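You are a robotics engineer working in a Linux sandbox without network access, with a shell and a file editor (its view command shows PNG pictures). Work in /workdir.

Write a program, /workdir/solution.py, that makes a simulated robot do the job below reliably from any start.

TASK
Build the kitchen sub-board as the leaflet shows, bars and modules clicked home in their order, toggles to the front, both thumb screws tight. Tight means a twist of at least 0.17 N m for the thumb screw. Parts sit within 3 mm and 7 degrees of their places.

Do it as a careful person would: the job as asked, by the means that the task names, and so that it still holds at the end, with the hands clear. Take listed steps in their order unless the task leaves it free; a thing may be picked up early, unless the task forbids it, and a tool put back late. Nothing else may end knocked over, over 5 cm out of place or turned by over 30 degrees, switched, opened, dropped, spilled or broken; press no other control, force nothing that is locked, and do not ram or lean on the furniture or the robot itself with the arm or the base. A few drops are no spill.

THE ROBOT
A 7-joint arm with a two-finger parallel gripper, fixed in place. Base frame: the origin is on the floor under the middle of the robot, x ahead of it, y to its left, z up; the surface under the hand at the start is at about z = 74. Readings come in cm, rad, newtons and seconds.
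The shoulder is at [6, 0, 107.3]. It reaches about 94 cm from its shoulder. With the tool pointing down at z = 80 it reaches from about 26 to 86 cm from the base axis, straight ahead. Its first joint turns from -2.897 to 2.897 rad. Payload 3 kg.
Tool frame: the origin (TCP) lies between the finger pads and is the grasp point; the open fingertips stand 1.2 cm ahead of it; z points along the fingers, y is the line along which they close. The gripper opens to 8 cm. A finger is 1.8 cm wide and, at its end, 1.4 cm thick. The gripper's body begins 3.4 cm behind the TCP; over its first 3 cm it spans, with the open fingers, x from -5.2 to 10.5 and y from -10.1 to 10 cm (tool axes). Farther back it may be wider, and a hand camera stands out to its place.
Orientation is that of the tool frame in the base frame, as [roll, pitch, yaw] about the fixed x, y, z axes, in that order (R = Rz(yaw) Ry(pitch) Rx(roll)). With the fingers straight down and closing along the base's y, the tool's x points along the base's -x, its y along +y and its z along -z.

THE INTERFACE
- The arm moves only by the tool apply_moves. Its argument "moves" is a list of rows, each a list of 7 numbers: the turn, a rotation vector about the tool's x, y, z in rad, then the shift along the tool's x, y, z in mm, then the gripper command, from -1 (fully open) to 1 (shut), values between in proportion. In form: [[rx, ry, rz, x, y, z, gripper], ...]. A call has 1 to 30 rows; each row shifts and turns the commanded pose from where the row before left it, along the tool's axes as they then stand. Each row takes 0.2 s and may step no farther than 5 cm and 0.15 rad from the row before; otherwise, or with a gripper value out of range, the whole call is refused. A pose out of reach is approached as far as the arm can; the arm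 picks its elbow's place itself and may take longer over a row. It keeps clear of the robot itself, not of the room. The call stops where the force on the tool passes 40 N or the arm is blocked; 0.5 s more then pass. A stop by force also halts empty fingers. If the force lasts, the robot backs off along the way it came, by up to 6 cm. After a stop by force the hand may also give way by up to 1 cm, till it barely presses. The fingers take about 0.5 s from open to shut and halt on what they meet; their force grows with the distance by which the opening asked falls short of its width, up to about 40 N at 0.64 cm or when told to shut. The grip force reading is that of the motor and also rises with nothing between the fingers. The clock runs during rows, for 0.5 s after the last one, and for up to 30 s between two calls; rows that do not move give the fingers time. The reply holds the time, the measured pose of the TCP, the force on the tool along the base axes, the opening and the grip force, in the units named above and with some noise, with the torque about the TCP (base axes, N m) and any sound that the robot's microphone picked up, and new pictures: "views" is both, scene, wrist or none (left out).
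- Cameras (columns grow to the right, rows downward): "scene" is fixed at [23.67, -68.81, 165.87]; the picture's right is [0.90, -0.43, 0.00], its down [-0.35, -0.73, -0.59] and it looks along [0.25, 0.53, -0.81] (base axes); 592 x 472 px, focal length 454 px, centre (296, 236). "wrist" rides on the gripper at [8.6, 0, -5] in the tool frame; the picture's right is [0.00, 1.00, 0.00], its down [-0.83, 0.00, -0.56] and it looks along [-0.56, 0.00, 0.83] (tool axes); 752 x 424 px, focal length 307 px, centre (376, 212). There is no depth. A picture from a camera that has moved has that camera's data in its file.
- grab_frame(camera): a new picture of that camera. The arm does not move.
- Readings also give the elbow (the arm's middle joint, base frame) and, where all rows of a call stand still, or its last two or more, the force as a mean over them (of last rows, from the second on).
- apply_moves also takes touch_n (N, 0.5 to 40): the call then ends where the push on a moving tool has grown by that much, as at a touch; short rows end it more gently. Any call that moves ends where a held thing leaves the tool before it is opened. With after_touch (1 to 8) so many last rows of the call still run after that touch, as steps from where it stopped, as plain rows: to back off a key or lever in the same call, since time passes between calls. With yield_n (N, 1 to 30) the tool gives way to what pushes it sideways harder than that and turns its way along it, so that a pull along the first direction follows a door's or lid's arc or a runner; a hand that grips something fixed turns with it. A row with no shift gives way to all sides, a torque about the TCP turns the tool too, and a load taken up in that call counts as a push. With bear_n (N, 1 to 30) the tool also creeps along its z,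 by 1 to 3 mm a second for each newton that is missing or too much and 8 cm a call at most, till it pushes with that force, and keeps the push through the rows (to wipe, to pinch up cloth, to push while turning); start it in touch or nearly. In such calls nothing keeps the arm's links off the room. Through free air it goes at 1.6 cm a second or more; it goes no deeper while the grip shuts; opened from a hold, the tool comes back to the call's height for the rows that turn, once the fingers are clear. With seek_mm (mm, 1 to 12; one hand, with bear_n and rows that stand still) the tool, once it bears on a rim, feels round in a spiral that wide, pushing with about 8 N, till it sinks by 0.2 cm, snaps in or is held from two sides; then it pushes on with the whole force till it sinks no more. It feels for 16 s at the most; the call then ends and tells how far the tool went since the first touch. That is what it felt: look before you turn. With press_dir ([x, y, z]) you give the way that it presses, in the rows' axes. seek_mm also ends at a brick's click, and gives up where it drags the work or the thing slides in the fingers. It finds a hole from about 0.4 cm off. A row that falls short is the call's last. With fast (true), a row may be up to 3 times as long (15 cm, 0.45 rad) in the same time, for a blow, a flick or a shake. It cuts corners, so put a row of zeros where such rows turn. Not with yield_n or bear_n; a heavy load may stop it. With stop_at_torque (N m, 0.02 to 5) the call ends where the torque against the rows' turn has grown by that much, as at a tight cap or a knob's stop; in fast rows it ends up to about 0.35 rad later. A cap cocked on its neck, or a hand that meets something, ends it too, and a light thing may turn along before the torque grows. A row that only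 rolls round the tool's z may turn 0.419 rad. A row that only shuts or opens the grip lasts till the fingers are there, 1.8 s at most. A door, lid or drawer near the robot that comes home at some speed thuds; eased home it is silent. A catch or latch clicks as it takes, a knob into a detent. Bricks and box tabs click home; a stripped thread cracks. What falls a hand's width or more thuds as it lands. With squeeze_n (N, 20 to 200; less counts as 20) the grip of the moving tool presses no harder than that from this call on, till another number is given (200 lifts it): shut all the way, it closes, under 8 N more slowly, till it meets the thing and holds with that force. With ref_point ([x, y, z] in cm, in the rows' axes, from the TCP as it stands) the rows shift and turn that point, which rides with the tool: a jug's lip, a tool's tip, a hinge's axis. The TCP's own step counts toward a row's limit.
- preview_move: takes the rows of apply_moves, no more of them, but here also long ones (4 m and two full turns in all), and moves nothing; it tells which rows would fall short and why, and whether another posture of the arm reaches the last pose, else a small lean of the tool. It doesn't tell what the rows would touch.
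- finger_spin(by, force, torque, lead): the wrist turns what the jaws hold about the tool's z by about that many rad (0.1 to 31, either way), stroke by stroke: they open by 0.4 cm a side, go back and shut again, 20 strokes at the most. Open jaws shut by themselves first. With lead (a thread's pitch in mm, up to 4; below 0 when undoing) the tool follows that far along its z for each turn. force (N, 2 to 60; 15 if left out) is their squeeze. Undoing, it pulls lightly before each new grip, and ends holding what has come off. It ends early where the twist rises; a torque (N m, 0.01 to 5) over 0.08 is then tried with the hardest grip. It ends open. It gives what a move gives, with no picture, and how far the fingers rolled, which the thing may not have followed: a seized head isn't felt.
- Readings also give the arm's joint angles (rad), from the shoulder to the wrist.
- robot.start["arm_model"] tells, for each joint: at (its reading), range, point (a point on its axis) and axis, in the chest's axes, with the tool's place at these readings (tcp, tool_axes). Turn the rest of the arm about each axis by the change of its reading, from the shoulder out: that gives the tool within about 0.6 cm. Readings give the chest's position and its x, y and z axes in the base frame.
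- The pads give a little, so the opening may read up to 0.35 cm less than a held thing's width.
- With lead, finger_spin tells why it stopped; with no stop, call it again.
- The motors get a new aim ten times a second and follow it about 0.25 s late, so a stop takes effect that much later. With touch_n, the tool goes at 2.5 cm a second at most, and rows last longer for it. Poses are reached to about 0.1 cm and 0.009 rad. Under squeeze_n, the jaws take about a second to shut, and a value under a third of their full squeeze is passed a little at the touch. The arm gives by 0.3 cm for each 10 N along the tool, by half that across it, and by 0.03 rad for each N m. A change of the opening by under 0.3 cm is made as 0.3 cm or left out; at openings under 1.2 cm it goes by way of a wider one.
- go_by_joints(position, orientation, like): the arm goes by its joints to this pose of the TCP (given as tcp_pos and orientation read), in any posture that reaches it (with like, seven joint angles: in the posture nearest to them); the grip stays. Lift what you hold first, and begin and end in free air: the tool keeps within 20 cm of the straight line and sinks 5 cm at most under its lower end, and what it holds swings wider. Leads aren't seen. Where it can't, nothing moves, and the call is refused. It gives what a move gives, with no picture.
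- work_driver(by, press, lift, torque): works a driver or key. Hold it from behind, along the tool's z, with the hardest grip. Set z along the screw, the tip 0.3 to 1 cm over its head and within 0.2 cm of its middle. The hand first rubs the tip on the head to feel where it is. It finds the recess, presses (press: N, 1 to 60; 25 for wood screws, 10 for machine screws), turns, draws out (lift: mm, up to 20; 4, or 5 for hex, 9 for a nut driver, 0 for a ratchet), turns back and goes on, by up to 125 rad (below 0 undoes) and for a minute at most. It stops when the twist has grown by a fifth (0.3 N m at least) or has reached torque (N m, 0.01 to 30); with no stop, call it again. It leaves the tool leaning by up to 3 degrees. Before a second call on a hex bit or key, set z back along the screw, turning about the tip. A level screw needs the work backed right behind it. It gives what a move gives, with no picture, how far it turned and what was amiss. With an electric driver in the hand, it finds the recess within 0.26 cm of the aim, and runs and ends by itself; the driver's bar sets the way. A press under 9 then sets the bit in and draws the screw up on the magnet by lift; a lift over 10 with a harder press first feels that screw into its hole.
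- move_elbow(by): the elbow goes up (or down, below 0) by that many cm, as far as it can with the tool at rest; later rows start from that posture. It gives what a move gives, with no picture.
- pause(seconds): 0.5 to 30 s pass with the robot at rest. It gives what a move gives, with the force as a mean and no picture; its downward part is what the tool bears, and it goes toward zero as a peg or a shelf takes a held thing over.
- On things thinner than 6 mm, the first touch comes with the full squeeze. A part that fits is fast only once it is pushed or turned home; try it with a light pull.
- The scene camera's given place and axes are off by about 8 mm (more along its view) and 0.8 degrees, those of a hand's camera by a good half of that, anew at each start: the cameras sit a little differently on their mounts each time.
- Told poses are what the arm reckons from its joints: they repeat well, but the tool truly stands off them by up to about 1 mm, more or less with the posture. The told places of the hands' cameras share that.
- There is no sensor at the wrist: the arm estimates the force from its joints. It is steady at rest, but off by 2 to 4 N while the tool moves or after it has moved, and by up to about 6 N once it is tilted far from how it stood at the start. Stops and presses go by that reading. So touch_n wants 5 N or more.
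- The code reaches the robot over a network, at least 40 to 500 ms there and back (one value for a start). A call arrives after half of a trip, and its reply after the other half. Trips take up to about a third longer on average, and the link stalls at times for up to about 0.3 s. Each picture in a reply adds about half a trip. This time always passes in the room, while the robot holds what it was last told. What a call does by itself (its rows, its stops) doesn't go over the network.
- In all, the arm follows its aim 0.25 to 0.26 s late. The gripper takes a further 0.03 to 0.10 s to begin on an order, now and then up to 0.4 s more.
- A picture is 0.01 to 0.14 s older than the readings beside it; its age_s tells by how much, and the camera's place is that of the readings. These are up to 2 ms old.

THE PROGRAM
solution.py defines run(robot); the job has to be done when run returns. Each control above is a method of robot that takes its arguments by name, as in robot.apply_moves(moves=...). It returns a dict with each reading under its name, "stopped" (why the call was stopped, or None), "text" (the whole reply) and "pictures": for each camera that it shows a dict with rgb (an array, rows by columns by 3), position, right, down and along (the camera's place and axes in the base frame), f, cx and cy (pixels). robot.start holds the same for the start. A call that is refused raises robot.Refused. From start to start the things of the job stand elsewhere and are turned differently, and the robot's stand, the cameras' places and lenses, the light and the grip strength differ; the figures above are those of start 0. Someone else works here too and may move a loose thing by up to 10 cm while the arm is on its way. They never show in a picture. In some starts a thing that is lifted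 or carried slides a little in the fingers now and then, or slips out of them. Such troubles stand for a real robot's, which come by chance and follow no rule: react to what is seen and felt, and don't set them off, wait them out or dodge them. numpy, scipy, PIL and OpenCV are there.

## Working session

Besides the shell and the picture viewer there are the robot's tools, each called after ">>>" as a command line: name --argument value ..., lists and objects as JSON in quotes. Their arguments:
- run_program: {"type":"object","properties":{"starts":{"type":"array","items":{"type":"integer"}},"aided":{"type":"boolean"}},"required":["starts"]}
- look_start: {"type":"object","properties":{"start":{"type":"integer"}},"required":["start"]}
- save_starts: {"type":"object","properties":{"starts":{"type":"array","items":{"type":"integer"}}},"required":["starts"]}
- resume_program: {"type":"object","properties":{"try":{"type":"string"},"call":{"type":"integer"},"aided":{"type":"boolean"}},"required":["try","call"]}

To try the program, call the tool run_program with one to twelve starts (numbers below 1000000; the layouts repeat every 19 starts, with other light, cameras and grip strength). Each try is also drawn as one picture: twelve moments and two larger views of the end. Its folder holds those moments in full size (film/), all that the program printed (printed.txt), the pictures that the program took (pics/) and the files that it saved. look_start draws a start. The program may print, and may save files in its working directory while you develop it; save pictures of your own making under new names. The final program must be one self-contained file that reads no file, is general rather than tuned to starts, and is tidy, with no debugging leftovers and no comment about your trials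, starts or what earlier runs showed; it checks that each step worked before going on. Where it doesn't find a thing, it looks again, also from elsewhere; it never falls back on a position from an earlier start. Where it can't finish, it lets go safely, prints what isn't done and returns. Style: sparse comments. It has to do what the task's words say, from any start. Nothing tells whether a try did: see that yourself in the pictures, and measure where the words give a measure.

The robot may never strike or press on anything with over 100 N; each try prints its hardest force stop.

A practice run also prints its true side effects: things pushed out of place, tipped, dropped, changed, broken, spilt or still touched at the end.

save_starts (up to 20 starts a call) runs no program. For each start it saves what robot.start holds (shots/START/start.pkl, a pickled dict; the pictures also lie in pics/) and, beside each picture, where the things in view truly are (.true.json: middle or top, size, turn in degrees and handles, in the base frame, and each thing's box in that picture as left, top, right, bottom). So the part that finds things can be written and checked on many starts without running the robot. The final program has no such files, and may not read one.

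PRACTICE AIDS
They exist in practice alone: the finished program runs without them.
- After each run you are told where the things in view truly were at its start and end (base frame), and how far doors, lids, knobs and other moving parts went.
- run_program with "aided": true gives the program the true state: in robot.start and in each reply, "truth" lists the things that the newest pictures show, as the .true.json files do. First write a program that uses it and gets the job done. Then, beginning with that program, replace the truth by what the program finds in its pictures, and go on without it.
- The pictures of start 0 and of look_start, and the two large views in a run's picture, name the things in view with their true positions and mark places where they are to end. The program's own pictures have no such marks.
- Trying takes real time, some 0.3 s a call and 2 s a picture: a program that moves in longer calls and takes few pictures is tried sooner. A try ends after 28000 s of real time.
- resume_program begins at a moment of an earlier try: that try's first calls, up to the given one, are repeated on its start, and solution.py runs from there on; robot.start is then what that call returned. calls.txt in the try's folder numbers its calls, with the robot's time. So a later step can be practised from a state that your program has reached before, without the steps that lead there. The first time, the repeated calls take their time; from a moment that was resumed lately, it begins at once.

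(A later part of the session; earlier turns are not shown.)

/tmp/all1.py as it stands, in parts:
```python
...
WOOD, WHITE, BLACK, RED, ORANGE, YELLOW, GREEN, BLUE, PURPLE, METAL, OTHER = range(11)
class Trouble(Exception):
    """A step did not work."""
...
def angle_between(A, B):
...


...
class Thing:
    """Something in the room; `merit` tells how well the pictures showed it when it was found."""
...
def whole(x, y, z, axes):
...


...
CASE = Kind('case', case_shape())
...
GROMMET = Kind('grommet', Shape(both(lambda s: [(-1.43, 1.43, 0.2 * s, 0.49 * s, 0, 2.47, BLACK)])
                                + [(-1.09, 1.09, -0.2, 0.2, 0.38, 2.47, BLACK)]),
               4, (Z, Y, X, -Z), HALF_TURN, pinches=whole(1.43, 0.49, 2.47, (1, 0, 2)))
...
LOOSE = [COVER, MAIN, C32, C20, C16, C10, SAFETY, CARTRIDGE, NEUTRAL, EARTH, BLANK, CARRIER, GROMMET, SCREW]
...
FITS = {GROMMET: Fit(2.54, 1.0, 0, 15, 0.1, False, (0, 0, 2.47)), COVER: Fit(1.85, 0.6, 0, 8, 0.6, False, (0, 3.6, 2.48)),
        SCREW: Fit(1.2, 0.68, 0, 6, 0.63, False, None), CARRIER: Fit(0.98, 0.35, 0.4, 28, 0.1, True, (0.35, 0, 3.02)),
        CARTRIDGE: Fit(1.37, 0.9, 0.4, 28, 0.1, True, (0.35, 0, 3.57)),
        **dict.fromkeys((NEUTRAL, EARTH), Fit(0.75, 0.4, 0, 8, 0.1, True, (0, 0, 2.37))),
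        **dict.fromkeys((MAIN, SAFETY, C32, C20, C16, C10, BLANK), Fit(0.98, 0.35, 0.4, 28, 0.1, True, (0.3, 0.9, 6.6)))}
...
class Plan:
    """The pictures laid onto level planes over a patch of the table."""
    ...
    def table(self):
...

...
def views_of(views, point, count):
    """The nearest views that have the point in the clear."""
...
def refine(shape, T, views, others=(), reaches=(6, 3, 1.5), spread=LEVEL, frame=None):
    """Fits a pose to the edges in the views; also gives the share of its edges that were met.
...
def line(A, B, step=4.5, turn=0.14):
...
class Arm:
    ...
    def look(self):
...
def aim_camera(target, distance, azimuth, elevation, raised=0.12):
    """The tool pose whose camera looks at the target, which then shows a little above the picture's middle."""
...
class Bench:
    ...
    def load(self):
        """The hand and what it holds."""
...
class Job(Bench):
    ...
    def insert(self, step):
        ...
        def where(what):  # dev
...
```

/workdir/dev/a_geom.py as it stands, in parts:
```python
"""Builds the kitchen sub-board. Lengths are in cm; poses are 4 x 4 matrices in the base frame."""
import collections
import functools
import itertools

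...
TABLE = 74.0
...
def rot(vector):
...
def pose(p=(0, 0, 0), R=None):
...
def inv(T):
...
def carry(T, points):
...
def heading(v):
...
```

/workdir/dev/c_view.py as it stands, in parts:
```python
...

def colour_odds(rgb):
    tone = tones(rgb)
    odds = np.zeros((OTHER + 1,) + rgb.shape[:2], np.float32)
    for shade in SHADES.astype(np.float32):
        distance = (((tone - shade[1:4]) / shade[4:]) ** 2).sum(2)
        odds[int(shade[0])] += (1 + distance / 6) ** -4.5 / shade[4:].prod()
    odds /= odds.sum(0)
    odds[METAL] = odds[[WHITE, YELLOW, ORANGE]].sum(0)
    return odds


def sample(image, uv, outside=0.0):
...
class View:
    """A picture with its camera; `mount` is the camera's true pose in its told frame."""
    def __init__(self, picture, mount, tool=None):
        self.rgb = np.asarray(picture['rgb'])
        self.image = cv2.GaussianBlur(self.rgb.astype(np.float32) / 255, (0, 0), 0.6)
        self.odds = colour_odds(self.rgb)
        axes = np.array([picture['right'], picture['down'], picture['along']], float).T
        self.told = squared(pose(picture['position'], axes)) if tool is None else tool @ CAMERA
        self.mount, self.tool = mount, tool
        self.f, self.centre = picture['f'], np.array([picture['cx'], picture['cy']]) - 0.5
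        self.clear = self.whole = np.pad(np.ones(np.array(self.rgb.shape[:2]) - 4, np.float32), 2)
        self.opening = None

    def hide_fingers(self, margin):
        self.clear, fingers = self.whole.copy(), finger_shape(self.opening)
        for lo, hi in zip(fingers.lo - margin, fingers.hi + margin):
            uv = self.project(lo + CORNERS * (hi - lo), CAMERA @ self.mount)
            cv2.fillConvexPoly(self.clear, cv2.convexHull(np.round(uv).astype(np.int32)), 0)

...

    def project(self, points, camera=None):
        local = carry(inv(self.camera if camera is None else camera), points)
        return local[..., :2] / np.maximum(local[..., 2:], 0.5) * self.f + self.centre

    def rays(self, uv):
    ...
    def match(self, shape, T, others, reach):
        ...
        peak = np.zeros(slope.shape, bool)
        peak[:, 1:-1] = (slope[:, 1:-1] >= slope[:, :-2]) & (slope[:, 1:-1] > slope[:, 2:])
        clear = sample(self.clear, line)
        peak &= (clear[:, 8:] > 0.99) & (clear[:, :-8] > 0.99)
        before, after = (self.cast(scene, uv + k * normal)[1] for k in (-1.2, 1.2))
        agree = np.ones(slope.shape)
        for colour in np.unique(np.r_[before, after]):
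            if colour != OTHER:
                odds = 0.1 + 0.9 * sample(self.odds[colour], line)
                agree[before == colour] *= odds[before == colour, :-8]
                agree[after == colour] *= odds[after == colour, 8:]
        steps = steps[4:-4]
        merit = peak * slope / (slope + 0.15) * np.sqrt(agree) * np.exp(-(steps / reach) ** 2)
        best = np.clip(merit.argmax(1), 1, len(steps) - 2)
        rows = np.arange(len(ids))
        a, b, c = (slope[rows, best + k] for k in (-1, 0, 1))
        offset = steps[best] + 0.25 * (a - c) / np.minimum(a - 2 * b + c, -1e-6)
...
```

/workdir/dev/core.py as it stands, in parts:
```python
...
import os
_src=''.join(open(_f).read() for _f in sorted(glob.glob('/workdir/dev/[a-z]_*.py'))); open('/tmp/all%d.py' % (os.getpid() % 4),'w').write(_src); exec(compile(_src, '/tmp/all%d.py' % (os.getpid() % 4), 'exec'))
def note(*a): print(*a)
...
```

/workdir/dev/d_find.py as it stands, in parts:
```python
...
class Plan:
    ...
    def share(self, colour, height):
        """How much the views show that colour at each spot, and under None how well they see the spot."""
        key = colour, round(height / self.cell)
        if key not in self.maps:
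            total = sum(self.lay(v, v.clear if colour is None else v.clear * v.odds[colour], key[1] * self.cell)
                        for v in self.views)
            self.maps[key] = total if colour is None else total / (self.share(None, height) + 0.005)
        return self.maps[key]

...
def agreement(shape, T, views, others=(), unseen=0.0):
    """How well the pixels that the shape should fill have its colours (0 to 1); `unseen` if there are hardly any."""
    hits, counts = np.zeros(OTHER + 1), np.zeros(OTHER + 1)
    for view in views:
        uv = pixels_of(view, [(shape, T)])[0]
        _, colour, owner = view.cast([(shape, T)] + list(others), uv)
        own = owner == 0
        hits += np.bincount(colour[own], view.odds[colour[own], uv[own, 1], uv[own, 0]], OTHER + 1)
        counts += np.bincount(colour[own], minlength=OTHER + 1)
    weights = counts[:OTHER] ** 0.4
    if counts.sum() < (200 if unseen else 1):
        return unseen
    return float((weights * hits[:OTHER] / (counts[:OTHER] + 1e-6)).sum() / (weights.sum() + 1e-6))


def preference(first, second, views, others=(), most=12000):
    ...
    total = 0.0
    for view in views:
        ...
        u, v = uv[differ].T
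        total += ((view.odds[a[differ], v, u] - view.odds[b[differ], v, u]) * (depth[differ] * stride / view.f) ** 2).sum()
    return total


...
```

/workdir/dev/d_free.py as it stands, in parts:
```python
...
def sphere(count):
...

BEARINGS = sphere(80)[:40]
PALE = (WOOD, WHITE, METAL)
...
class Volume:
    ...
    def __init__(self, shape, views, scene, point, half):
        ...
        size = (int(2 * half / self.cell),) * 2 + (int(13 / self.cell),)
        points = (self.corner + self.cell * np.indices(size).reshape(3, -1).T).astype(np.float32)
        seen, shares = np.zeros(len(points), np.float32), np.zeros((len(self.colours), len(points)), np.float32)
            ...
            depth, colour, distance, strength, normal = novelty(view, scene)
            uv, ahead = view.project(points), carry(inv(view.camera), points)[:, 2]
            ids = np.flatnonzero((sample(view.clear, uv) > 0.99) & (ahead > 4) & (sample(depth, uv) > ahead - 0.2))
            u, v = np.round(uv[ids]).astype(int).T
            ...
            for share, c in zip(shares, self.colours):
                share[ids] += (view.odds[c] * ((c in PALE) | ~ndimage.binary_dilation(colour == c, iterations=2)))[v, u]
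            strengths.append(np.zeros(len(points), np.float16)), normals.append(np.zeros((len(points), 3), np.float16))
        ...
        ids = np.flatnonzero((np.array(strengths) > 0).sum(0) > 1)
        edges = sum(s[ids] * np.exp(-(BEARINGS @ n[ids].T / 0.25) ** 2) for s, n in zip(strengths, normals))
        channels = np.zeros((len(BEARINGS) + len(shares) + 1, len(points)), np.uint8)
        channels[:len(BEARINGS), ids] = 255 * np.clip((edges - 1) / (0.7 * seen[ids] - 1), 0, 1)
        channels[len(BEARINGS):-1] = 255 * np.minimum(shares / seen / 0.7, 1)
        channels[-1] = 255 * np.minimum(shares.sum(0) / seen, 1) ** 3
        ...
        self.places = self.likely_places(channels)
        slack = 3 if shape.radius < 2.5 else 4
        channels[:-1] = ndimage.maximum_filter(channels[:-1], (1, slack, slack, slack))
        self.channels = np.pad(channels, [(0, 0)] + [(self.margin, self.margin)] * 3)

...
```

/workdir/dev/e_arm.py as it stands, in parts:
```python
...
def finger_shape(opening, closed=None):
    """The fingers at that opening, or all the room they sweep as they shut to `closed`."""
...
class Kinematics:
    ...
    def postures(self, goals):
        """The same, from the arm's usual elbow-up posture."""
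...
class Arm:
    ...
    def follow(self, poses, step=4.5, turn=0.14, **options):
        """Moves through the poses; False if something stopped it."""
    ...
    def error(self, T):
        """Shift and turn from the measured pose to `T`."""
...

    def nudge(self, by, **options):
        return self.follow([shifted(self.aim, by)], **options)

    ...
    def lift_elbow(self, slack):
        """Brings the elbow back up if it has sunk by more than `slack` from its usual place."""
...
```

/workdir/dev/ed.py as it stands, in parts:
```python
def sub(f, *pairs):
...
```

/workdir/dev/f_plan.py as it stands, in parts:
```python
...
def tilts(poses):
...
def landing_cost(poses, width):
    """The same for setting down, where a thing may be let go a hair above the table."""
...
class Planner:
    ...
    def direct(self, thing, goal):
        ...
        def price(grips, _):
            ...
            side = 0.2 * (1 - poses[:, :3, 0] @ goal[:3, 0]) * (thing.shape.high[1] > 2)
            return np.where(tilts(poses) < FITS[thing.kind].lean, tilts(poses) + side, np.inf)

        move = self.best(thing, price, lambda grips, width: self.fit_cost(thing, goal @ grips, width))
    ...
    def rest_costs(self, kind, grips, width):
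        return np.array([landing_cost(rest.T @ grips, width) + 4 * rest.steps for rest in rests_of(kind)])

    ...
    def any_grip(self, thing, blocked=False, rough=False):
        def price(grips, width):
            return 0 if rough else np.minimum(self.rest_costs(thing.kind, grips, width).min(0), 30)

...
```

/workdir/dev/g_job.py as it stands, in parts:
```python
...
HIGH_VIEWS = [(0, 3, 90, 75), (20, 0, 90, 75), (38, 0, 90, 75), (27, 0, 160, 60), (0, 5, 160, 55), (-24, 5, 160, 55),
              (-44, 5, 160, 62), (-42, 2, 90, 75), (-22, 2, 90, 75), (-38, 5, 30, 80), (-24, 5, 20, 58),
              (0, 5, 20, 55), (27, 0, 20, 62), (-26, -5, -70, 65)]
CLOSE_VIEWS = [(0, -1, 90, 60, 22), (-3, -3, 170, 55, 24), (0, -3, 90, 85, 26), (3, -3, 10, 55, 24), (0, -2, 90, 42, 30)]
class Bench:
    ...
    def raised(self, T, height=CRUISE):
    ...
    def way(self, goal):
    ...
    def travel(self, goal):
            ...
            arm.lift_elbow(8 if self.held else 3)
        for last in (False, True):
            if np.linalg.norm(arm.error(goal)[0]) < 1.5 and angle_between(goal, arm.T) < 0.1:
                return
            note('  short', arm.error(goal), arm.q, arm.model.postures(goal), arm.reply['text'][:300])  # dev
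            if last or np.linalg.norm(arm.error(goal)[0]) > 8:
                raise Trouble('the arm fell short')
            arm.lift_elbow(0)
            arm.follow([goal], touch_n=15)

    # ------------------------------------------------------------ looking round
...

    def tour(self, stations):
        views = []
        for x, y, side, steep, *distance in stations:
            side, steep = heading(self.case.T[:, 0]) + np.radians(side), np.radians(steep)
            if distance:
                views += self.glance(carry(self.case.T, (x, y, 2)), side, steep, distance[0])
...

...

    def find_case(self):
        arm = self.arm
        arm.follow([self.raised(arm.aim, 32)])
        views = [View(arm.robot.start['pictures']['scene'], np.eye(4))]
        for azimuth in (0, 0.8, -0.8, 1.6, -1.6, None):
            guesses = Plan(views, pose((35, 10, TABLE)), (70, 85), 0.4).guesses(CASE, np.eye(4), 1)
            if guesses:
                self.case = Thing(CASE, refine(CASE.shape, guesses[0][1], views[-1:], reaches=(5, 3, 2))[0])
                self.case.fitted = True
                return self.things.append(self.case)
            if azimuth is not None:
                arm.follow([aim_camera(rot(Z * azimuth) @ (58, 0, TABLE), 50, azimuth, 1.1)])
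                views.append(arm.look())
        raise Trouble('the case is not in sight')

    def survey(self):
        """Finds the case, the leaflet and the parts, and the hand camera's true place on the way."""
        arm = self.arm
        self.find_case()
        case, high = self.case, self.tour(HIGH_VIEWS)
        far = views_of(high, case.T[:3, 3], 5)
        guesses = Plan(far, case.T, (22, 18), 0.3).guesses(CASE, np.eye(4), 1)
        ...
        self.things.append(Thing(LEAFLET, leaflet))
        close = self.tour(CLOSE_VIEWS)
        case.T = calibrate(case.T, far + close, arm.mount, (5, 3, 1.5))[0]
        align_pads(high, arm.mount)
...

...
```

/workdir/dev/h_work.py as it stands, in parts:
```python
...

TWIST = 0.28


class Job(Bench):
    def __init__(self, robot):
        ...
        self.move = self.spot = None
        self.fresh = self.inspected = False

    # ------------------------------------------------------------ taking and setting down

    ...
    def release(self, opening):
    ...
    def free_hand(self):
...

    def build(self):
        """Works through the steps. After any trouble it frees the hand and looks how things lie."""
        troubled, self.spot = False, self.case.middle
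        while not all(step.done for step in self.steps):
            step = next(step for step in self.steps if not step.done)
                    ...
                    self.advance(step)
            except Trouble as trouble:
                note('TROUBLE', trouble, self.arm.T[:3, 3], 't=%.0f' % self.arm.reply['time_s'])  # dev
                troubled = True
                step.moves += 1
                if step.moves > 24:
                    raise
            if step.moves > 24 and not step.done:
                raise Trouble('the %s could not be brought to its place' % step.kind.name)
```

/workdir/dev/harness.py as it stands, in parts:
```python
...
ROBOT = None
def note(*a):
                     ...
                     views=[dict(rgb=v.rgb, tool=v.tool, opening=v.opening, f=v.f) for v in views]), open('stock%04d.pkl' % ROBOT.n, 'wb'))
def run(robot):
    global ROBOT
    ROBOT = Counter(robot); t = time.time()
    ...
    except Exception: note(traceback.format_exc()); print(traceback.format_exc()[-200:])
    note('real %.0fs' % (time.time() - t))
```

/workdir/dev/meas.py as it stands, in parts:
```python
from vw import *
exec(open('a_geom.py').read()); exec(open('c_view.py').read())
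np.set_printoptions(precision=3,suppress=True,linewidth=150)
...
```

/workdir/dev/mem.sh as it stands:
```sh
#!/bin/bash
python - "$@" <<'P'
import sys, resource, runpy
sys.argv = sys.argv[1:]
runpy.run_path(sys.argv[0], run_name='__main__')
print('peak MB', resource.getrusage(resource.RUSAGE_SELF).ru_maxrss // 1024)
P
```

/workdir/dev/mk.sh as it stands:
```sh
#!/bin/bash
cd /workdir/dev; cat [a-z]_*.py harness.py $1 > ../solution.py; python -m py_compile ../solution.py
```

```bash
cd /workdir/dev; export OMP_NUM_THREADS=1 OPENBLAS_NUM_THREADS=1; cat > /tmp/e.py <<'E'
import sys; sys.path.insert(0, '/workdir/dev')
from ed import sub
sub('c_view.py',
("""def colour_odds(rgb):
""", '''def colour_odds(rgb):
    """How likely each pixel shows each colour, in 255ths."""
'''),
("    odds[METAL] = odds[[WHITE, YELLOW, ORANGE]].sum(0)\n    return odds", "    odds[METAL] = odds[[WHITE, YELLOW, ORANGE]].sum(0)\n    return np.round(255 * odds).astype(np.uint8)"),
("        self.clear = self.whole = np.pad(np.ones(np.array(self.rgb.shape[:2]) - 4, np.float32), 2)\n", "        self.clear = np.pad(np.ones(np.array(self.rgb.shape[:2]) - 4, np.float32), 2)\n"),
("        self.clear, fingers = self.whole.copy(), finger_shape(self.opening)\n", "        self.clear[2:-2, 2:-2], fingers = 1, finger_shape(self.opening)\n"),
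("odds = 0.1 + 0.9 * sample(self.odds[colour], line)", "odds = 0.1 + 0.9 / 255 * sample(self.odds[colour], line)"))
sub('d_find.py',
("v.clear * v.odds[colour], key", "v.clear * v.odds[colour] / 255, key"),
("view.odds[colour[own], uv[own, 1], uv[own, 0]], OTHER", "view.odds[colour[own], uv[own, 1], uv[own, 0]] / 255, OTHER"),
("        total += ((view.odds[a[differ], v, u] - view.odds[b[differ], v, u]) * (depth[differ] * stride / view.f) ** 2).sum()",
 "        lead = view.odds[a[differ], v, u] / 255 - view.odds[b[differ], v, u] / 255\n        total += lead @ (depth[differ] * stride / view.f) ** 2"))
sub('d_free.py',
("BEARINGS = sphere(80)[:40]", "BEARINGS = sphere(80)[:40].astype(np.float32)"),
("(view.odds[c] * ((c in PALE) | ~ndimage.binary_dilation(colour == c, iterations=2)))[v, u]", "(view.odds[c] * ((c in PALE) | ~ndimage.binary_dilation(colour == c, iterations=2)))[v, u] / 255"),
("""        edges = sum(s[ids] * np.exp(-(BEARINGS @ n[ids].T / 0.25) ** 2) for s, n in zip(strengths, normals))
        channels = np.zeros((len(BEARINGS) + len(shares) + 1, len(points)), np.uint8)
        channels[:len(BEARINGS), ids] = 255 * np.clip((edges - 1) / (0.7 * seen[ids] - 1), 0, 1)
""", """        strengths, normals = ([k[ids].astype(np.float32) for k in maps] for maps in (strengths, normals))
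        channels = np.zeros((len(BEARINGS) + len(shares) + 1, len(points)), np.uint8)
        for channel, bearing in zip(channels, BEARINGS):
            edges = sum(s * np.exp(-(n @ bearing / 0.25) ** 2) for s, n in zip(strengths, normals))
            channel[ids] = 255 * np.clip((edges - 1) / (0.7 * seen[ids] - 1), 0, 1)
"""),
("""        slack = 3 if shape.radius < 2.5 else 4
        channels[:-1] = ndimage.maximum_filter(channels[:-1], (1, slack, slack, slack))
""", """        for channel in channels[:-1]:
            channel[:] = ndimage.maximum_filter(channel, 3 if shape.radius < 2.5 else 4)
"""))
sub('f_plan.py',
("landing_cost(rest.T @ grips, width) + 4 * rest.steps", "landing_cost(rest.T @ grips, width) + 10 * rest.steps"),
(".min(0), 30)", ".min(0), 40)"),
("""            return np.where(tilts(poses) < FITS[thing.kind].lean, tilts(poses) + side, np.inf)
""", """            firm = np.linalg.norm(grips[:, :3, 3] - thing.shape.middle, axis=1) < (1.4 if thing.kind is GROMMET else 99)
            return np.where(firm & (tilts(poses) < FITS[thing.kind].lean), tilts(poses) + side, np.inf)
"""))
sub('g_job.py',
("""        for last in (False, True):
            if np.linalg.norm(arm.error(goal)[0]) < 1.5 and angle_between(goal, arm.T) < 0.1:
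                return
            note('  short', arm.error(goal), arm.q, arm.model.postures(goal), arm.reply['text'][:300])  # dev
            if last or np.linalg.norm(arm.error(goal)[0]) > 8:
                raise Trouble('the arm fell short')
            arm.lift_elbow(0)
            arm.follow([goal], touch_n=15)
""", """        if arm.at(goal, 8, 0.6) and not arm.at(goal, 0.3, 0.025):
            note('  short', *arm.error(goal), arm.q, arm.model.postures(goal)[1], 'out of reach' in arm.reply['text'])  # dev
            arm.lift_elbow(1)
            arm.aim = arm.T
            arm.follow([goal], touch_n=15)
        if not arm.at(goal, 1.5, 0.1):
            raise Trouble('the arm fell short')
"""))
sub('e_arm.py',
("    def nudge(self, by", """    def at(self, T, distance, angle):
        return np.linalg.norm(self.error(T)[0]) < distance and angle_between(T, self.T) < angle

    def nudge(self, by"""))
E
python /tmp/e.py;  (./mem.sh t6.py 3 &  ./mem.sh t12.py 024:21/63/grommet; wait)
```

```text
anyhow grommet [0.58 0.56 0.54 0.54] [3, 17]
024:21/63/grommet 0.58 [38.75 39.44 78.4 ] [0.53 0.03 0.85] None 12s
peak MB 543
add screw block 0.5646826598361686 [ 5.77 48.13 74.99] [-0.  0.  1.]
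3 near 0.33; eaar 0.51y; gret 0.41 0.40 0.37 0.35; thew 0.47@0.8 0.47@0.8 39s
peak MB 443
```

```bash
cd /workdir; grep -h 'TROUBLE' runs/02[23]*/printed.txt runs/02[23]*/log.txt 2>/dev/null | cut -c1-120 | head -40; ls runs/022_start0 | grep -v '^v0\|^ck' | head -20; python - <<'E'
import json,glob
f=glob.glob('/workdir/shots/0/**/*scene*.true.json',recursive=True)[0]
d=json.load(open(f))
for t in (d if isinstance(d,list) else d.get('things',d)):
    print({k:v for k,v in t.items() if k not in ('box',)})
E
```

```text
702 TROUBLE it slipped out of the fingers [46.23 21.3  88.23] t=1577
269 TROUBLE it slipped out of the fingers [ 8.7  71.01 90.93] t=566
314 TROUBLE the surge carrier is not where it was [-7.33 64.18 76.03] t=668
340 TROUBLE the surge carrier is not where it was [-7.33 64.14 75.96] t=745
368 TROUBLE the surge carrier is not where it was [-7.37 64.17 75.9 ] t=822
394 TROUBLE the surge carrier is not where it was [-7.3  64.21 75.95] t=899
421 TROUBLE the surge carrier is not where it was [-7.46 64.18 75.96] t=976
447 TROUBLE the surge carrier is not where it was [-7.35 64.17 75.87] t=1056
475 TROUBLE the surge carrier is not where it was [-7.4  64.16 75.96] t=1133
53 TROUBLE it slipped out of the fingers [58.56 26.69 87.79] t=152
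180 TROUBLE the grommet does not go in [57.28 51.18 80.84] t=443
309 TROUBLE the arm fell short [54.04 50.93 86.48] t=744
458 TROUBLE it slipped out of the fingers [14.86 68.33 86.5 ] t=1042
527 TROUBLE the 20 A breaker has been moved [18.22 51.37 85.48] t=1206
756 TROUBLE the 16 A breaker is not where it was [13.4  64.49 85.55] t=1666
110 TROUBLE it slipped out of the fingers [61.44  6.08 77.95] t=251
372 TROUBLE it slipped out of the fingers [14.71 64.99 88.13] t=779
561 TROUBLE it slipped out of the fingers [35.47 63.7  89.75] t=1109
154 TROUBLE it slipped out of the fingers [45.14 36.75 87.74] t=384
205 TROUBLE the neutral bar is not in sight [ 21.72  54.15 107.85] t=498
252 TROUBLE the neutral bar is not in sight [ 21.78  54.07 107.8 ] t=613
299 TROUBLE the neutral bar is not in sight [ 21.77  54.01 107.83] t=729
350 TROUBLE the neutral bar is not in sight [ 21.81  54.1  107.81] t=850
391 TROUBLE the neutral bar is not in sight [ 21.83  54.18 107.77] t=958
435 TROUBLE the neutral bar is not in sight [ 21.87  54.11 107.75] t=1069
calls.txt
film
film.png
pics
printed.txt
solution.py
stock0713.pkl
{'name': 'cable grommet', 'centre': [42.9, -13.9, 75.2], 'size': [2.9, 1.0, 2.5], 'yaw': 99.0, 'tilt': 0, 'foot_top_z': [74.0, 76.5]}
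{'name': 'cable grommet', 'centre': [36.4, -13.1, 75.2], 'size': [2.9, 1.0, 2.5], 'yaw': 98.0, 'tilt': 0, 'foot_top_z': [74.0, 76.5]}
{'name': 'cable grommet', 'centre': [41.1, -49.1, 75.2], 'size': [2.9, 1.0, 2.5], 'yaw': -131.0, 'tilt': 0, 'foot_top_z': [74.0, 76.5]}
{'name': 'cable grommet', 'centre': [33.3, -20.1, 75.2], 'size': [2.9, 1.0, 2.5], 'yaw': 97.0, 'tilt': 0, 'foot_top_z': [74.0, 76.5]}
{'name': 'board cover', 'centre': [57.9, -42.5, 75.9], 'size': [27.0, 16.6, 3.9], 'yaw': -99.0, 'tilt': 0, 'foot_top_z': [74.0, 77.9]}
{'name': 'ten amp breaker', 'centre': [61.0, 9.0, 77.7], 'size': [1.8, 8.2, 7.4], 'yaw': -98.0, 'tilt': 0, 'foot_top_z': [74.0, 81.4]}
{'name': 'twenty amp breaker', 'centre': [59.0, 15.4, 77.7], 'size': [1.8, 8.2, 7.4], 'yaw': -95.0, 'tilt': 0, 'foot_top_z': [74.0, 81.4]}
{'name': 'sixteen amp breaker', 'centre': [59.8, 20.0, 77.7], 'size': [1.8, 8.2, 7.4], 'yaw': -93.0, 'tilt': 0, 'foot_top_z': [74.0, 81.4]}
{'name': 'thirty-two amp breaker', 'centre': [69.6, 20.0, 77.7], 'size': [1.8, 8.2, 7.4], 'yaw': -111.0, 'tilt': 0, 'foot_top_z': [74.0, 81.4]}
{'name': 'blank module', 'centre': [56.2, 29.4, 74.9], 'size': [1.8, 8.2, 6.6], 'yaw': 93.0, 'tilt': 90, 'foot_top_z': [74.0, 75.8]}
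{'name': 'sixteen amp breaker', 'centre': [62.6, 37.8, 77.7], 'size': [1.8, 8.2, 7.4], 'yaw': -59.0, 'tilt': 0, 'foot_top_z': [74.0, 81.4]}
{'name': 'twenty amp breaker', 'centre': [48.5, 10.2, 77.7], 'size': [1.8, 8.2, 7.4], 'yaw': -79.0, 'tilt': 0, 'foot_top_z': [74.0, 81.4]}
{'name': 'main switch module', 'centre': [44.7, 15.4, 77.7], 'size': [3.6, 8.2, 7.4], 'yaw': -87.0, 'tilt': 0, 'foot_top_z': [74.0, 81.4]}
{'name': 'safety switch module', 'centre': [46.1, 22.8, 77.7], 'size': [3.6, 8.2, 7.4], 'yaw': -89.0, 'tilt': 0, 'foot_top_z': [74.0, 81.4]}
{'name': 'surge arrester carrier', 'centre': [36.9, -2.0, 74.9], 'size': [1.8, 8.2, 4.4], 'yaw': 95.0, 'tilt': 90, 'foot_top_z': [74.0, 75.8]}
{'name': 'surge cartridge', 'centre': [75.2, 8.2, 74.9], 'size': [1.7, 4.5, 3.6], 'yaw': -48.0, 'tilt': 90, 'foot_top_z': [74.0, 75.7]}
```

```bash
cd /workdir/dev; export OMP_NUM_THREADS=1 OPENBLAS_NUM_THREADS=1; cat > i_main.py <<'E'


def run(robot):
    job = Job(robot)
    try:
        job.prepare()
        job.build()
    except job.mishaps as trouble:
        print('Stopped: %s.' % trouble)
    job.retire()
    left = [step.kind.name for step in job.steps if not step.done]
    print('Not done: %s.' % ', '.join(left) if left else 'The sub-board is built.')
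E
cat > /tmp/e.py <<'E'
import sys; sys.path.insert(0, '/workdir/dev')
from ed import sub
sub('h_work.py',
("        self.fresh = self.inspected = False\n", "        self.fresh = self.inspected = False\n        self.mishaps = Trouble, robot.Refused, ValueError\n"),
("""    def build(self):
""", """    def prepare(self):
        \"\"\"Surveys the bench, from other places if the first go fails.\"\"\"
        for skew in (0, 1, -1):
            try:
                return self.survey(skew)
            except self.mishaps as trouble:
                note('TROUBLE', traceback.format_exc())  # dev
                self.things.clear()
                self.arm.mount[:] = np.eye(4)
                if skew < 0:
                    raise trouble

    def build(self):
"""),
("        troubled, self.spot = False, self.case.middle\n", "        troubled, self.spot = any(map(self.missing, LOOSE)), self.case.middle\n"),
("""            except Trouble as trouble:
                note('TROUBLE', trouble, self.arm.T[:3, 3], 't=%.0f' % self.arm.reply['time_s'])  # dev
                troubled = True
                step.moves += 1
                if step.moves > 24:
                    raise
            if step.moves > 24 and not step.done:
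                raise Trouble('the %s could not be brought to its place' % step.kind.name)""",
"""            except self.mishaps as trouble:
                note('TROUBLE', trouble if isinstance(trouble, Trouble) else traceback.format_exc(), self.arm.T[:3, 3], 't=%.0f' % self.arm.reply['time_s'])  # dev
                troubled = True
                step.moves += 1
                if step.moves > PATIENCE:
                    raise trouble
            if step.moves > PATIENCE and not step.done:
                raise Trouble('the %s could not be brought to its place' % step.kind.name)

    def retire(self):
        \"\"\"Sets down what it may hold and lifts the hand clear.\"\"\"
        arm = self.arm
        with contextlib.suppress(*self.mishaps):
            if self.held:
                self.free_hand()
        with contextlib.suppress(*self.mishaps):
            if self.held:
                arm.nudge(Z * (TABLE + 1.5 - arm.T[2, 3]), step=0.4, touch_n=6)
                self.release(arm.width + 1.2)
        arm.follow([self.raised(arm.aim, 20)], touch_n=15)"""),
("TWIST = 0.28\n", "TWIST = 0.28\nPATIENCE = 30\n"))
sub('a_geom.py', ("import collections\n", "import collections\nimport contextlib\n"))
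sub('g_job.py',
("""    def tour(self, stations):
        views = []
        for x, y, side, steep, *distance in stations:
            side, steep = heading(self.case.T[:, 0]) + np.radians(side), np.radians(steep)
""", """    def tour(self, stations, skew=0):
        views = []
        for x, y, side, steep, *distance in stations:
            side, steep = heading(self.case.T[:, 0]) + np.radians(side + 15 * skew), np.radians(steep)
"""),
("""    def find_case(self):
        arm = self.arm
        arm.follow([self.raised(arm.aim, 32)])
        views = [View(arm.robot.start['pictures']['scene'], np.eye(4))]
        for azimuth in (0, 0.8, -0.8, 1.6, -1.6, None):
            guesses = Plan(views, pose((35, 10, TABLE)), (70, 85), 0.4).guesses(CASE, np.eye(4), 1)
            if guesses:
                self.case = Thing(CASE, refine(CASE.shape, guesses[0][1], views[-1:], reaches=(5, 3, 2))[0])
                self.case.fitted = True
                return self.things.append(self.case)
            if azimuth is not None:
                arm.follow([aim_camera(rot(Z * azimuth) @ (58, 0, TABLE), 50, azimuth, 1.1)])
                views.append(arm.look())
        raise Trouble('the case is not in sight')

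    def survey(self):
        \"\"\"Finds the case, the leaflet and the parts, and the hand camera's true place on the way.\"\"\"
        arm = self.arm
        self.find_case()
        case, high = self.case, self.tour(HIGH_VIEWS)
""", """    def find_case(self, skew):
        \"\"\"Finds the case roughly: at first in the scene picture, else from high above the table.\"\"\"
        arm = self.arm
        arm.follow([self.raised(arm.aim, 32)])
        views = [] if skew else [View(arm.robot.start['pictures']['scene'], np.eye(4))]
        for azimuth in np.array([0, 0.7, 1.4, 0.35, -0.7, -1.4, -0.35]) * skew if skew else ():
            arm.follow([self.raised(aim_camera(rot(Z * azimuth) @ (62, 0, TABLE), 48, azimuth, 1.1), 32)])
            views.append(arm.look())
        guesses = Plan(views, pose((35, 10, TABLE)), (70, 85), 0.4).guesses(CASE, np.eye(4), 1)
        if not guesses:
            raise Trouble('the case is not in sight')
        T = guesses[0][1]
        self.case = Thing(CASE, refine(CASE.shape, T, views_of(views, T[:3, 3], 1), reaches=(5, 3, 2))[0])
        self.case.fitted = True
        self.things.append(self.case)

    def survey(self, skew):
        \"\"\"Finds the case, the leaflet and the parts, and the hand camera's true place on the way.\"\"\"
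        arm = self.arm
        self.find_case(skew)
        case, high = self.case, self.tour(HIGH_VIEWS, skew)
"""),
("close = self.tour(CLOSE_VIEWS)\n        case.T", "close = self.tour(CLOSE_VIEWS, skew)\n        case.T"))
sub('d_free.py',
("            uv, ahead = view.project(points), carry(inv(view.camera), points)[:, 2]\n",
 "            local = carry(inv(view.camera).astype(np.float32), points)\n            uv, ahead = view.pixels(local), local[:, 2]\n"),
("points = (self.corner + self.cell * np.indices(size).reshape(3, -1).T).astype(np.float32)", "points = np.float32(self.corner) + self.cell * np.indices(size, np.float32).reshape(3, -1).T"))
sub('c_view.py',
("""    def project(self, points, camera=None):
        local = carry(inv(self.camera if camera is None else camera), points)
        return local[..., :2] / np.maximum(local[..., 2:], 0.5) * self.f + self.centre
""", """    def pixels(self, local):
        return local[..., :2] / np.maximum(local[..., 2:], 0.5) * self.f + self.centre

    def project(self, points, camera=None):
        return self.pixels(carry(inv(self.camera if camera is None else camera), points))
"""))
sub('harness.py', ("def run(robot):\n    global ROBOT", "main = run\ndef run(robot):\n    global ROBOT"),
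("    note('real %.0fs' % (time.time() - t))", "    import resource\n    note('real %.0fs cpu %.0fs %d MB' % (time.time() - t, time.process_time(), resource.getrusage(0).ru_maxrss // 1024))"))
E
python /tmp/e.py; : > x4.py; cat > x5.py <<'E'
class Job(Job):
    """Opens the jaws now and then on the way, to practise the recovery."""
    def __init__(self, robot):
        super().__init__(robot)
        self.rng = np.random.default_rng(int(robot.start['pictures']['wrist']['rgb'].sum()))
        self.doomed = set(self.rng.choice(20, 6, replace=False))
        note('doomed', sorted(self.doomed))
    def travel(self, goal):
        n = sum(s.done for s in self.steps)
        path = self.way(goal) if self.held and self.move.final and n in self.doomed else None
        if path:
            self.doomed.discard(n)
            rows = [T for a, b in zip(path, path[1:] + [goal]) for T in line(a, b, 1.5)]
            over = [k for k, T in enumerate(rows) if (np.abs(carry(inv(self.case.T) @ T @ self.hold, self.held.shape.middle)[:2]) < (14, 9)).all()]
            k = self.rng.choice(over if over and self.rng.random() < 0.6 else len(rows)); arm = self.arm
            arm.follow([path[0]] + rows[:k + 1][::-3][::-1]); arm.least = 0.0; arm.asked = min(8, arm.width + 1.5)
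            arm.follow([arm.aim] + rows[k + 1:k + 3] + [rows[min(k + 2, len(rows) - 1)]] * 2)
            raise Trouble('DROPPED %s' % self.held.kind.name)
        super().travel(goal)
E
./mem.sh t12.py 024:21/63/grommet; ./mk.sh x5.py
```

```text
anyhow grommet [0.58 0.56 0.54 0.54] [3, 17]
024:21/63/grommet 0.58 [38.75 39.44 78.4 ] [0.53 0.03 0.85] None 12s
peak MB 494
```

>>> run_program --starts '[22,30,31,32]'

```text
start 22: the program ran to its end; ended at 2457 s after 1005 calls; force stops 1, the hardest at 40 N; side effects: none; picture: runs/025_start22/film.png
truly, at the start (base frame, cm): cable grommet middle [37.7, 13.0, 75.2], turned 134.0 degrees; cable grommet middle [63.0, 3.3, 75.2], turned -180.0 degrees; cable grommet middle [67.9, -7.2, 75.2], turned -23.0 degrees; cable grommet middle [50.7, 0.5, 75.2], turned 40.0 degrees; board cover middle [79.3, 19.9, 75.9], turned -39.0 degrees; ten amp breaker middle [36.1, 55.9, 77.7], turned -52.0 degrees; twenty amp breaker middle [27.7, 55.2, 77.7], turned -50.0 degrees; sixteen amp breaker middle [28.1, 61.6, 77.7], turned -51.0 degrees; thirty-two amp breaker middle [19.1, 66.3, 77.7], turned -24.0 degrees; blank module middle [30.8, 76.5, 74.9], turned 79.0 degrees; sixteen amp breaker middle [17.1, 77.5, 77.7], turned -40.0 degrees; twenty amp breaker middle [22.3, 42.8, 77.7], turned -48.0 degrees; main switch module middle [19.8, 48.8, 77.7], turned -54.0 degrees; safety switch module middle [11.0, 55.9, 75.8], turned 86.0 degrees; surge arrester carrier middle [3.4, 68.9, 74.9], turned 2.0 degrees; surge cartridge middle [11.9, 41.3, 74.9], turned -29.0 degrees
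truly, at the end (base frame, cm): cable grommet middle [31.7, 32.4, 76.9], turned -45.0 degrees; cable grommet middle [39.5, 24.6, 76.9], turned 135.0 degrees; board cover middle [41.3, 34.4, 80.1], turned -45.0 degrees; ten amp breaker middle [47.1, 28.6, 79.6], turned -45.0 degrees; twenty amp breaker middle [42.0, 33.7, 79.6], turned -45.0 degrees; sixteen amp breaker middle [43.3, 32.4, 79.6], turned -45.0 degrees; thirty-two amp breaker middle [40.7, 35.0, 79.6], turned -45.0 degrees; blank module middle [48.4, 27.3, 79.2], turned -45.0 degrees; sixteen amp breaker middle [45.8, 29.8, 79.6], turned -45.0 degrees; twenty amp breaker middle [44.5, 31.1, 79.6], turned -45.0 degrees; main switch module middle [35.0, 40.7, 79.6], turned -45.0 degrees; safety switch module middle [37.5, 38.1, 79.6], turned -45.0 degrees; surge cartridge middle [39.5, 36.2, 80.7], turned -45.0 degrees; thumb screw middle [54.2, 30.2, 80.8], turned 73.0 degrees; thumb screw middle [28.5, 38.4, 80.8], turned 176.0 degrees; leaflet middle [57.7, 60.7, 87.3], turned -38.0 degrees
The sub-board is built.
1005 real 1279s cpu 221s 590 MB

start 30: the program ran to its end; ended at 4547 s after 1564 calls; force stops 0; side effects: none; picture: runs/025_start30/film.png
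truly, at the start (base frame, cm): cable grommet middle [37.6, 25.6, 75.2], turned 128.0 degrees; cable grommet middle [59.1, 7.1, 75.2], turned -139.0 degrees; cable grommet middle [25.2, 37.6, 75.2], turned -38.0 degrees; cable grommet middle [68.5, 11.1, 75.2], turned 125.0 degrees; board cover middle [79.6, 31.1, 75.9], turned 23.0 degrees; ten amp breaker middle [35.3, 61.6, 77.7], turned -37.0 degrees; twenty amp breaker middle [38.9, 71.1, 77.7], turned -49.0 degrees; sixteen amp breaker middle [31.9, 71.9, 77.7], turned -32.0 degrees; thirty-two amp breaker middle [31.0, 79.8, 77.7], turned -58.0 degrees; blank module middle [23.4, 80.8, 77.3], turned -49.0 degrees; sixteen amp breaker middle [18.3, 81.8, 77.7], turned -45.0 degrees; twenty amp breaker middle [24.9, 49.9, 77.7], turned -12.0 degrees; main switch module middle [23.4, 58.5, 77.7], turned -47.0 degrees; safety switch module middle [17.5, 63.7, 77.7], turned -39.0 degrees; surge arrester carrier middle [10.4, 74.6, 74.9], turned -111.0 degrees; surge cartridge middle [-0.5, 64.0, 74.9], turned -32.0 degrees
truly, at the end (base frame, cm): cable grommet middle [43.0, 35.3, 76.9], turned 135.0 degrees; cable grommet middle [54.6, 46.8, 76.9], turned -45.0 degrees; cable grommet middle [35.2, 43.1, 76.9], turned -45.0 degrees; board cover middle [44.9, 45.0, 80.1], turned -45.0 degrees; ten amp breaker middle [50.6, 39.2, 79.6], turned -45.0 degrees; twenty amp breaker middle [45.5, 44.3, 79.5], turned -45.0 degrees; sixteen amp breaker middle [46.8, 43.0, 79.6], turned -46.0 degrees; thirty-two amp breaker middle [44.3, 45.5, 79.6], turned -45.0 degrees; blank module middle [51.9, 37.9, 79.2], turned -45.0 degrees; sixteen amp breaker middle [49.3, 40.5, 79.6], turned -45.0 degrees; twenty amp breaker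 middle [48.1, 41.7, 79.6], turned -45.0 degrees; main switch module middle [38.5, 51.3, 79.6], turned -45.0 degrees; safety switch module middle [41.1, 48.7, 79.6], turned -45.0 degrees; surge cartridge middle [43.0, 46.8, 80.7], turned -45.0 degrees; thumb screw middle [57.8, 40.8, 80.8], turned -10.0 degrees; thumb screw middle [32.0, 49.0, 80.8], turned -52.0 degrees
The sub-board is built.
1564 real 2446s cpu 801s 575 MB

start 31: the program ran to its end; ended at 3977 s after 1682 calls; force stops 0; side effects: none; picture: runs/025_start31/film.png
truly, at the start (base frame, cm): cable grommet middle [57.6, 16.7, 75.2], turned -167.0 degrees; cable grommet middle [59.9, 24.3, 75.2], turned -37.0 degrees; cable grommet middle [65.6, 16.6, 75.2], turned -2.0 degrees; cable grommet middle [78.5, 13.9, 75.2], turned -2.0 degrees; board cover middle [84.5, 38.9, 75.9], turned -59.0 degrees; ten amp breaker middle [40.2, 66.2, 77.7], turned -55.0 degrees; twenty amp breaker middle [36.1, 71.9, 77.7], turned -55.0 degrees; sixteen amp breaker middle [36.3, 78.6, 77.7], turned -45.0 degrees; thirty-two amp breaker middle [32.0, 81.4, 77.7], turned -38.0 degrees; blank module middle [25.5, 80.8, 77.3], turned -46.0 degrees; sixteen amp breaker middle [21.7, 83.5, 77.7], turned -58.0 degrees; twenty amp breaker middle [32.1, 42.4, 77.7], turned -17.0 degrees; main switch module middle [26.6, 47.3, 77.7], turned -39.0 degrees; safety switch module middle [18.5, 72.0, 77.7], turned -6.0 degrees; surge arrester carrier middle [7.6, 83.3, 74.9], turned 18.0 degrees; surge cartridge middle [18.5, 52.5, 74.9], turned 72.0 degrees
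truly, at the end (base frame, cm): cable grommet middle [46.6, 38.8, 76.9], turned -45.0 degrees; cable grommet middle [38.8, 46.6, 76.9], turned 135.0 degrees; cable grommet middle [58.1, 50.4, 76.9], turned -45.0 degrees; board cover middle [48.4, 48.5, 80.1], turned -45.0 degrees; ten amp breaker middle [54.2, 42.7, 79.6], turned -45.0 degrees; twenty amp breaker middle [51.6, 45.3, 79.6], turned -45.0 degrees; sixteen amp breaker middle [52.9, 44.0, 79.6], turned -45.0 degrees; thirty-two amp breaker middle [47.8, 49.1, 79.6], turned -45.0 degrees; blank module middle [55.4, 41.4, 79.2], turned -45.0 degrees; sixteen amp breaker middle [50.3, 46.5, 79.6], turned -45.0 degrees; twenty amp breaker middle [49.1, 47.8, 79.6], turned -45.0 degrees; main switch module middle [42.1, 54.8, 79.6], turned -45.0 degrees; safety switch module middle [44.6, 52.3, 79.6], turned -45.0 degrees; surge cartridge middle [46.6, 50.3, 80.7], turned 135.0 degrees; thumb screw middle [61.3, 44.3, 80.8], turned -34.0 degrees; thumb screw middle [35.6, 52.5, 80.8], turned -33.0 degrees
The sub-board is built.
1682 real 1972s cpu 309s 569 MB

start 32: the program ran to its end; ended at 5488 s after 1863 calls; force stops 0; side effects: none; picture: runs/025_start32/film.png
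truly, at the start (base frame, cm): cable grommet middle [42.3, -10.8, 75.2], turned -147.0 degrees; cable grommet middle [47.1, -16.9, 75.2], turned 78.0 degrees; cable grommet middle [34.1, 0.8, 75.2], turned -95.0 degrees; cable grommet middle [36.0, -40.9, 75.2], turned -108.0 degrees; board cover middle [71.0, -28.6, 75.9], turned -9.0 degrees; ten amp breaker middle [61.7, 17.9, 77.7], turned -86.0 degrees; twenty amp breaker middle [57.4, 25.2, 77.7], turned -97.0 degrees; sixteen amp breaker middle [57.3, 29.2, 77.7], turned -88.0 degrees; thirty-two amp breaker middle [55.7, 38.9, 77.7], turned -77.0 degrees; blank module middle [71.1, 37.1, 74.9], turned -87.0 degrees; sixteen amp breaker middle [71.1, 45.1, 77.7], turned -81.0 degrees; twenty amp breaker middle [49.4, 19.2, 77.7], turned -92.0 degrees; main switch module middle [41.0, 25.0, 77.7], turned -89.0 degrees; safety switch module middle [45.4, 34.7, 77.7], turned -95.0 degrees; surge arrester carrier middle [38.0, 51.7, 74.9], turned -1.0 degrees; surge cartridge middle [45.7, 46.0, 74.9], turned 124.0 degrees
truly, at the end (base frame, cm): cable grommet middle [61.7, -5.5, 76.9], turned 90.0 degrees; cable grommet middle [45.4, 5.5, 76.9], turned -90.0 degrees; cable grommet middle [45.4, -5.5, 76.9], turned 90.0 degrees; board cover middle [53.5, 0.1, 80.1], turned 90.0 degrees; ten amp breaker middle [53.5, -8.1, 79.6], turned -90.0 degrees; twenty amp breaker middle [53.5, -4.5, 79.6], turned -90.0 degrees; sixteen amp breaker middle [53.5, -6.3, 79.6], turned -90.0 degrees; thirty-two amp breaker middle [53.5, 0.9, 79.6], turned -90.0 degrees; blank module middle [53.5, -9.9, 79.2], turned -90.0 degrees; sixteen amp breaker middle [53.5, -2.7, 79.6], turned -90.0 degrees; twenty amp breaker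 middle [53.5, -0.9, 79.6], turned -90.0 degrees; main switch module middle [53.5, 9.0, 79.6], turned -90.0 degrees; safety switch module middle [53.5, 5.4, 79.6], turned -90.0 degrees; surge cartridge middle [53.5, 2.7, 80.7], turned -90.0 degrees; thumb screw middle [59.7, -12.0, 80.8], turned 17.0 degrees; thumb screw middle [47.3, 12.0, 80.8], turned 66.0 degrees
The sub-board is built.
1863 real 2742s cpu 739s 566 MB
```

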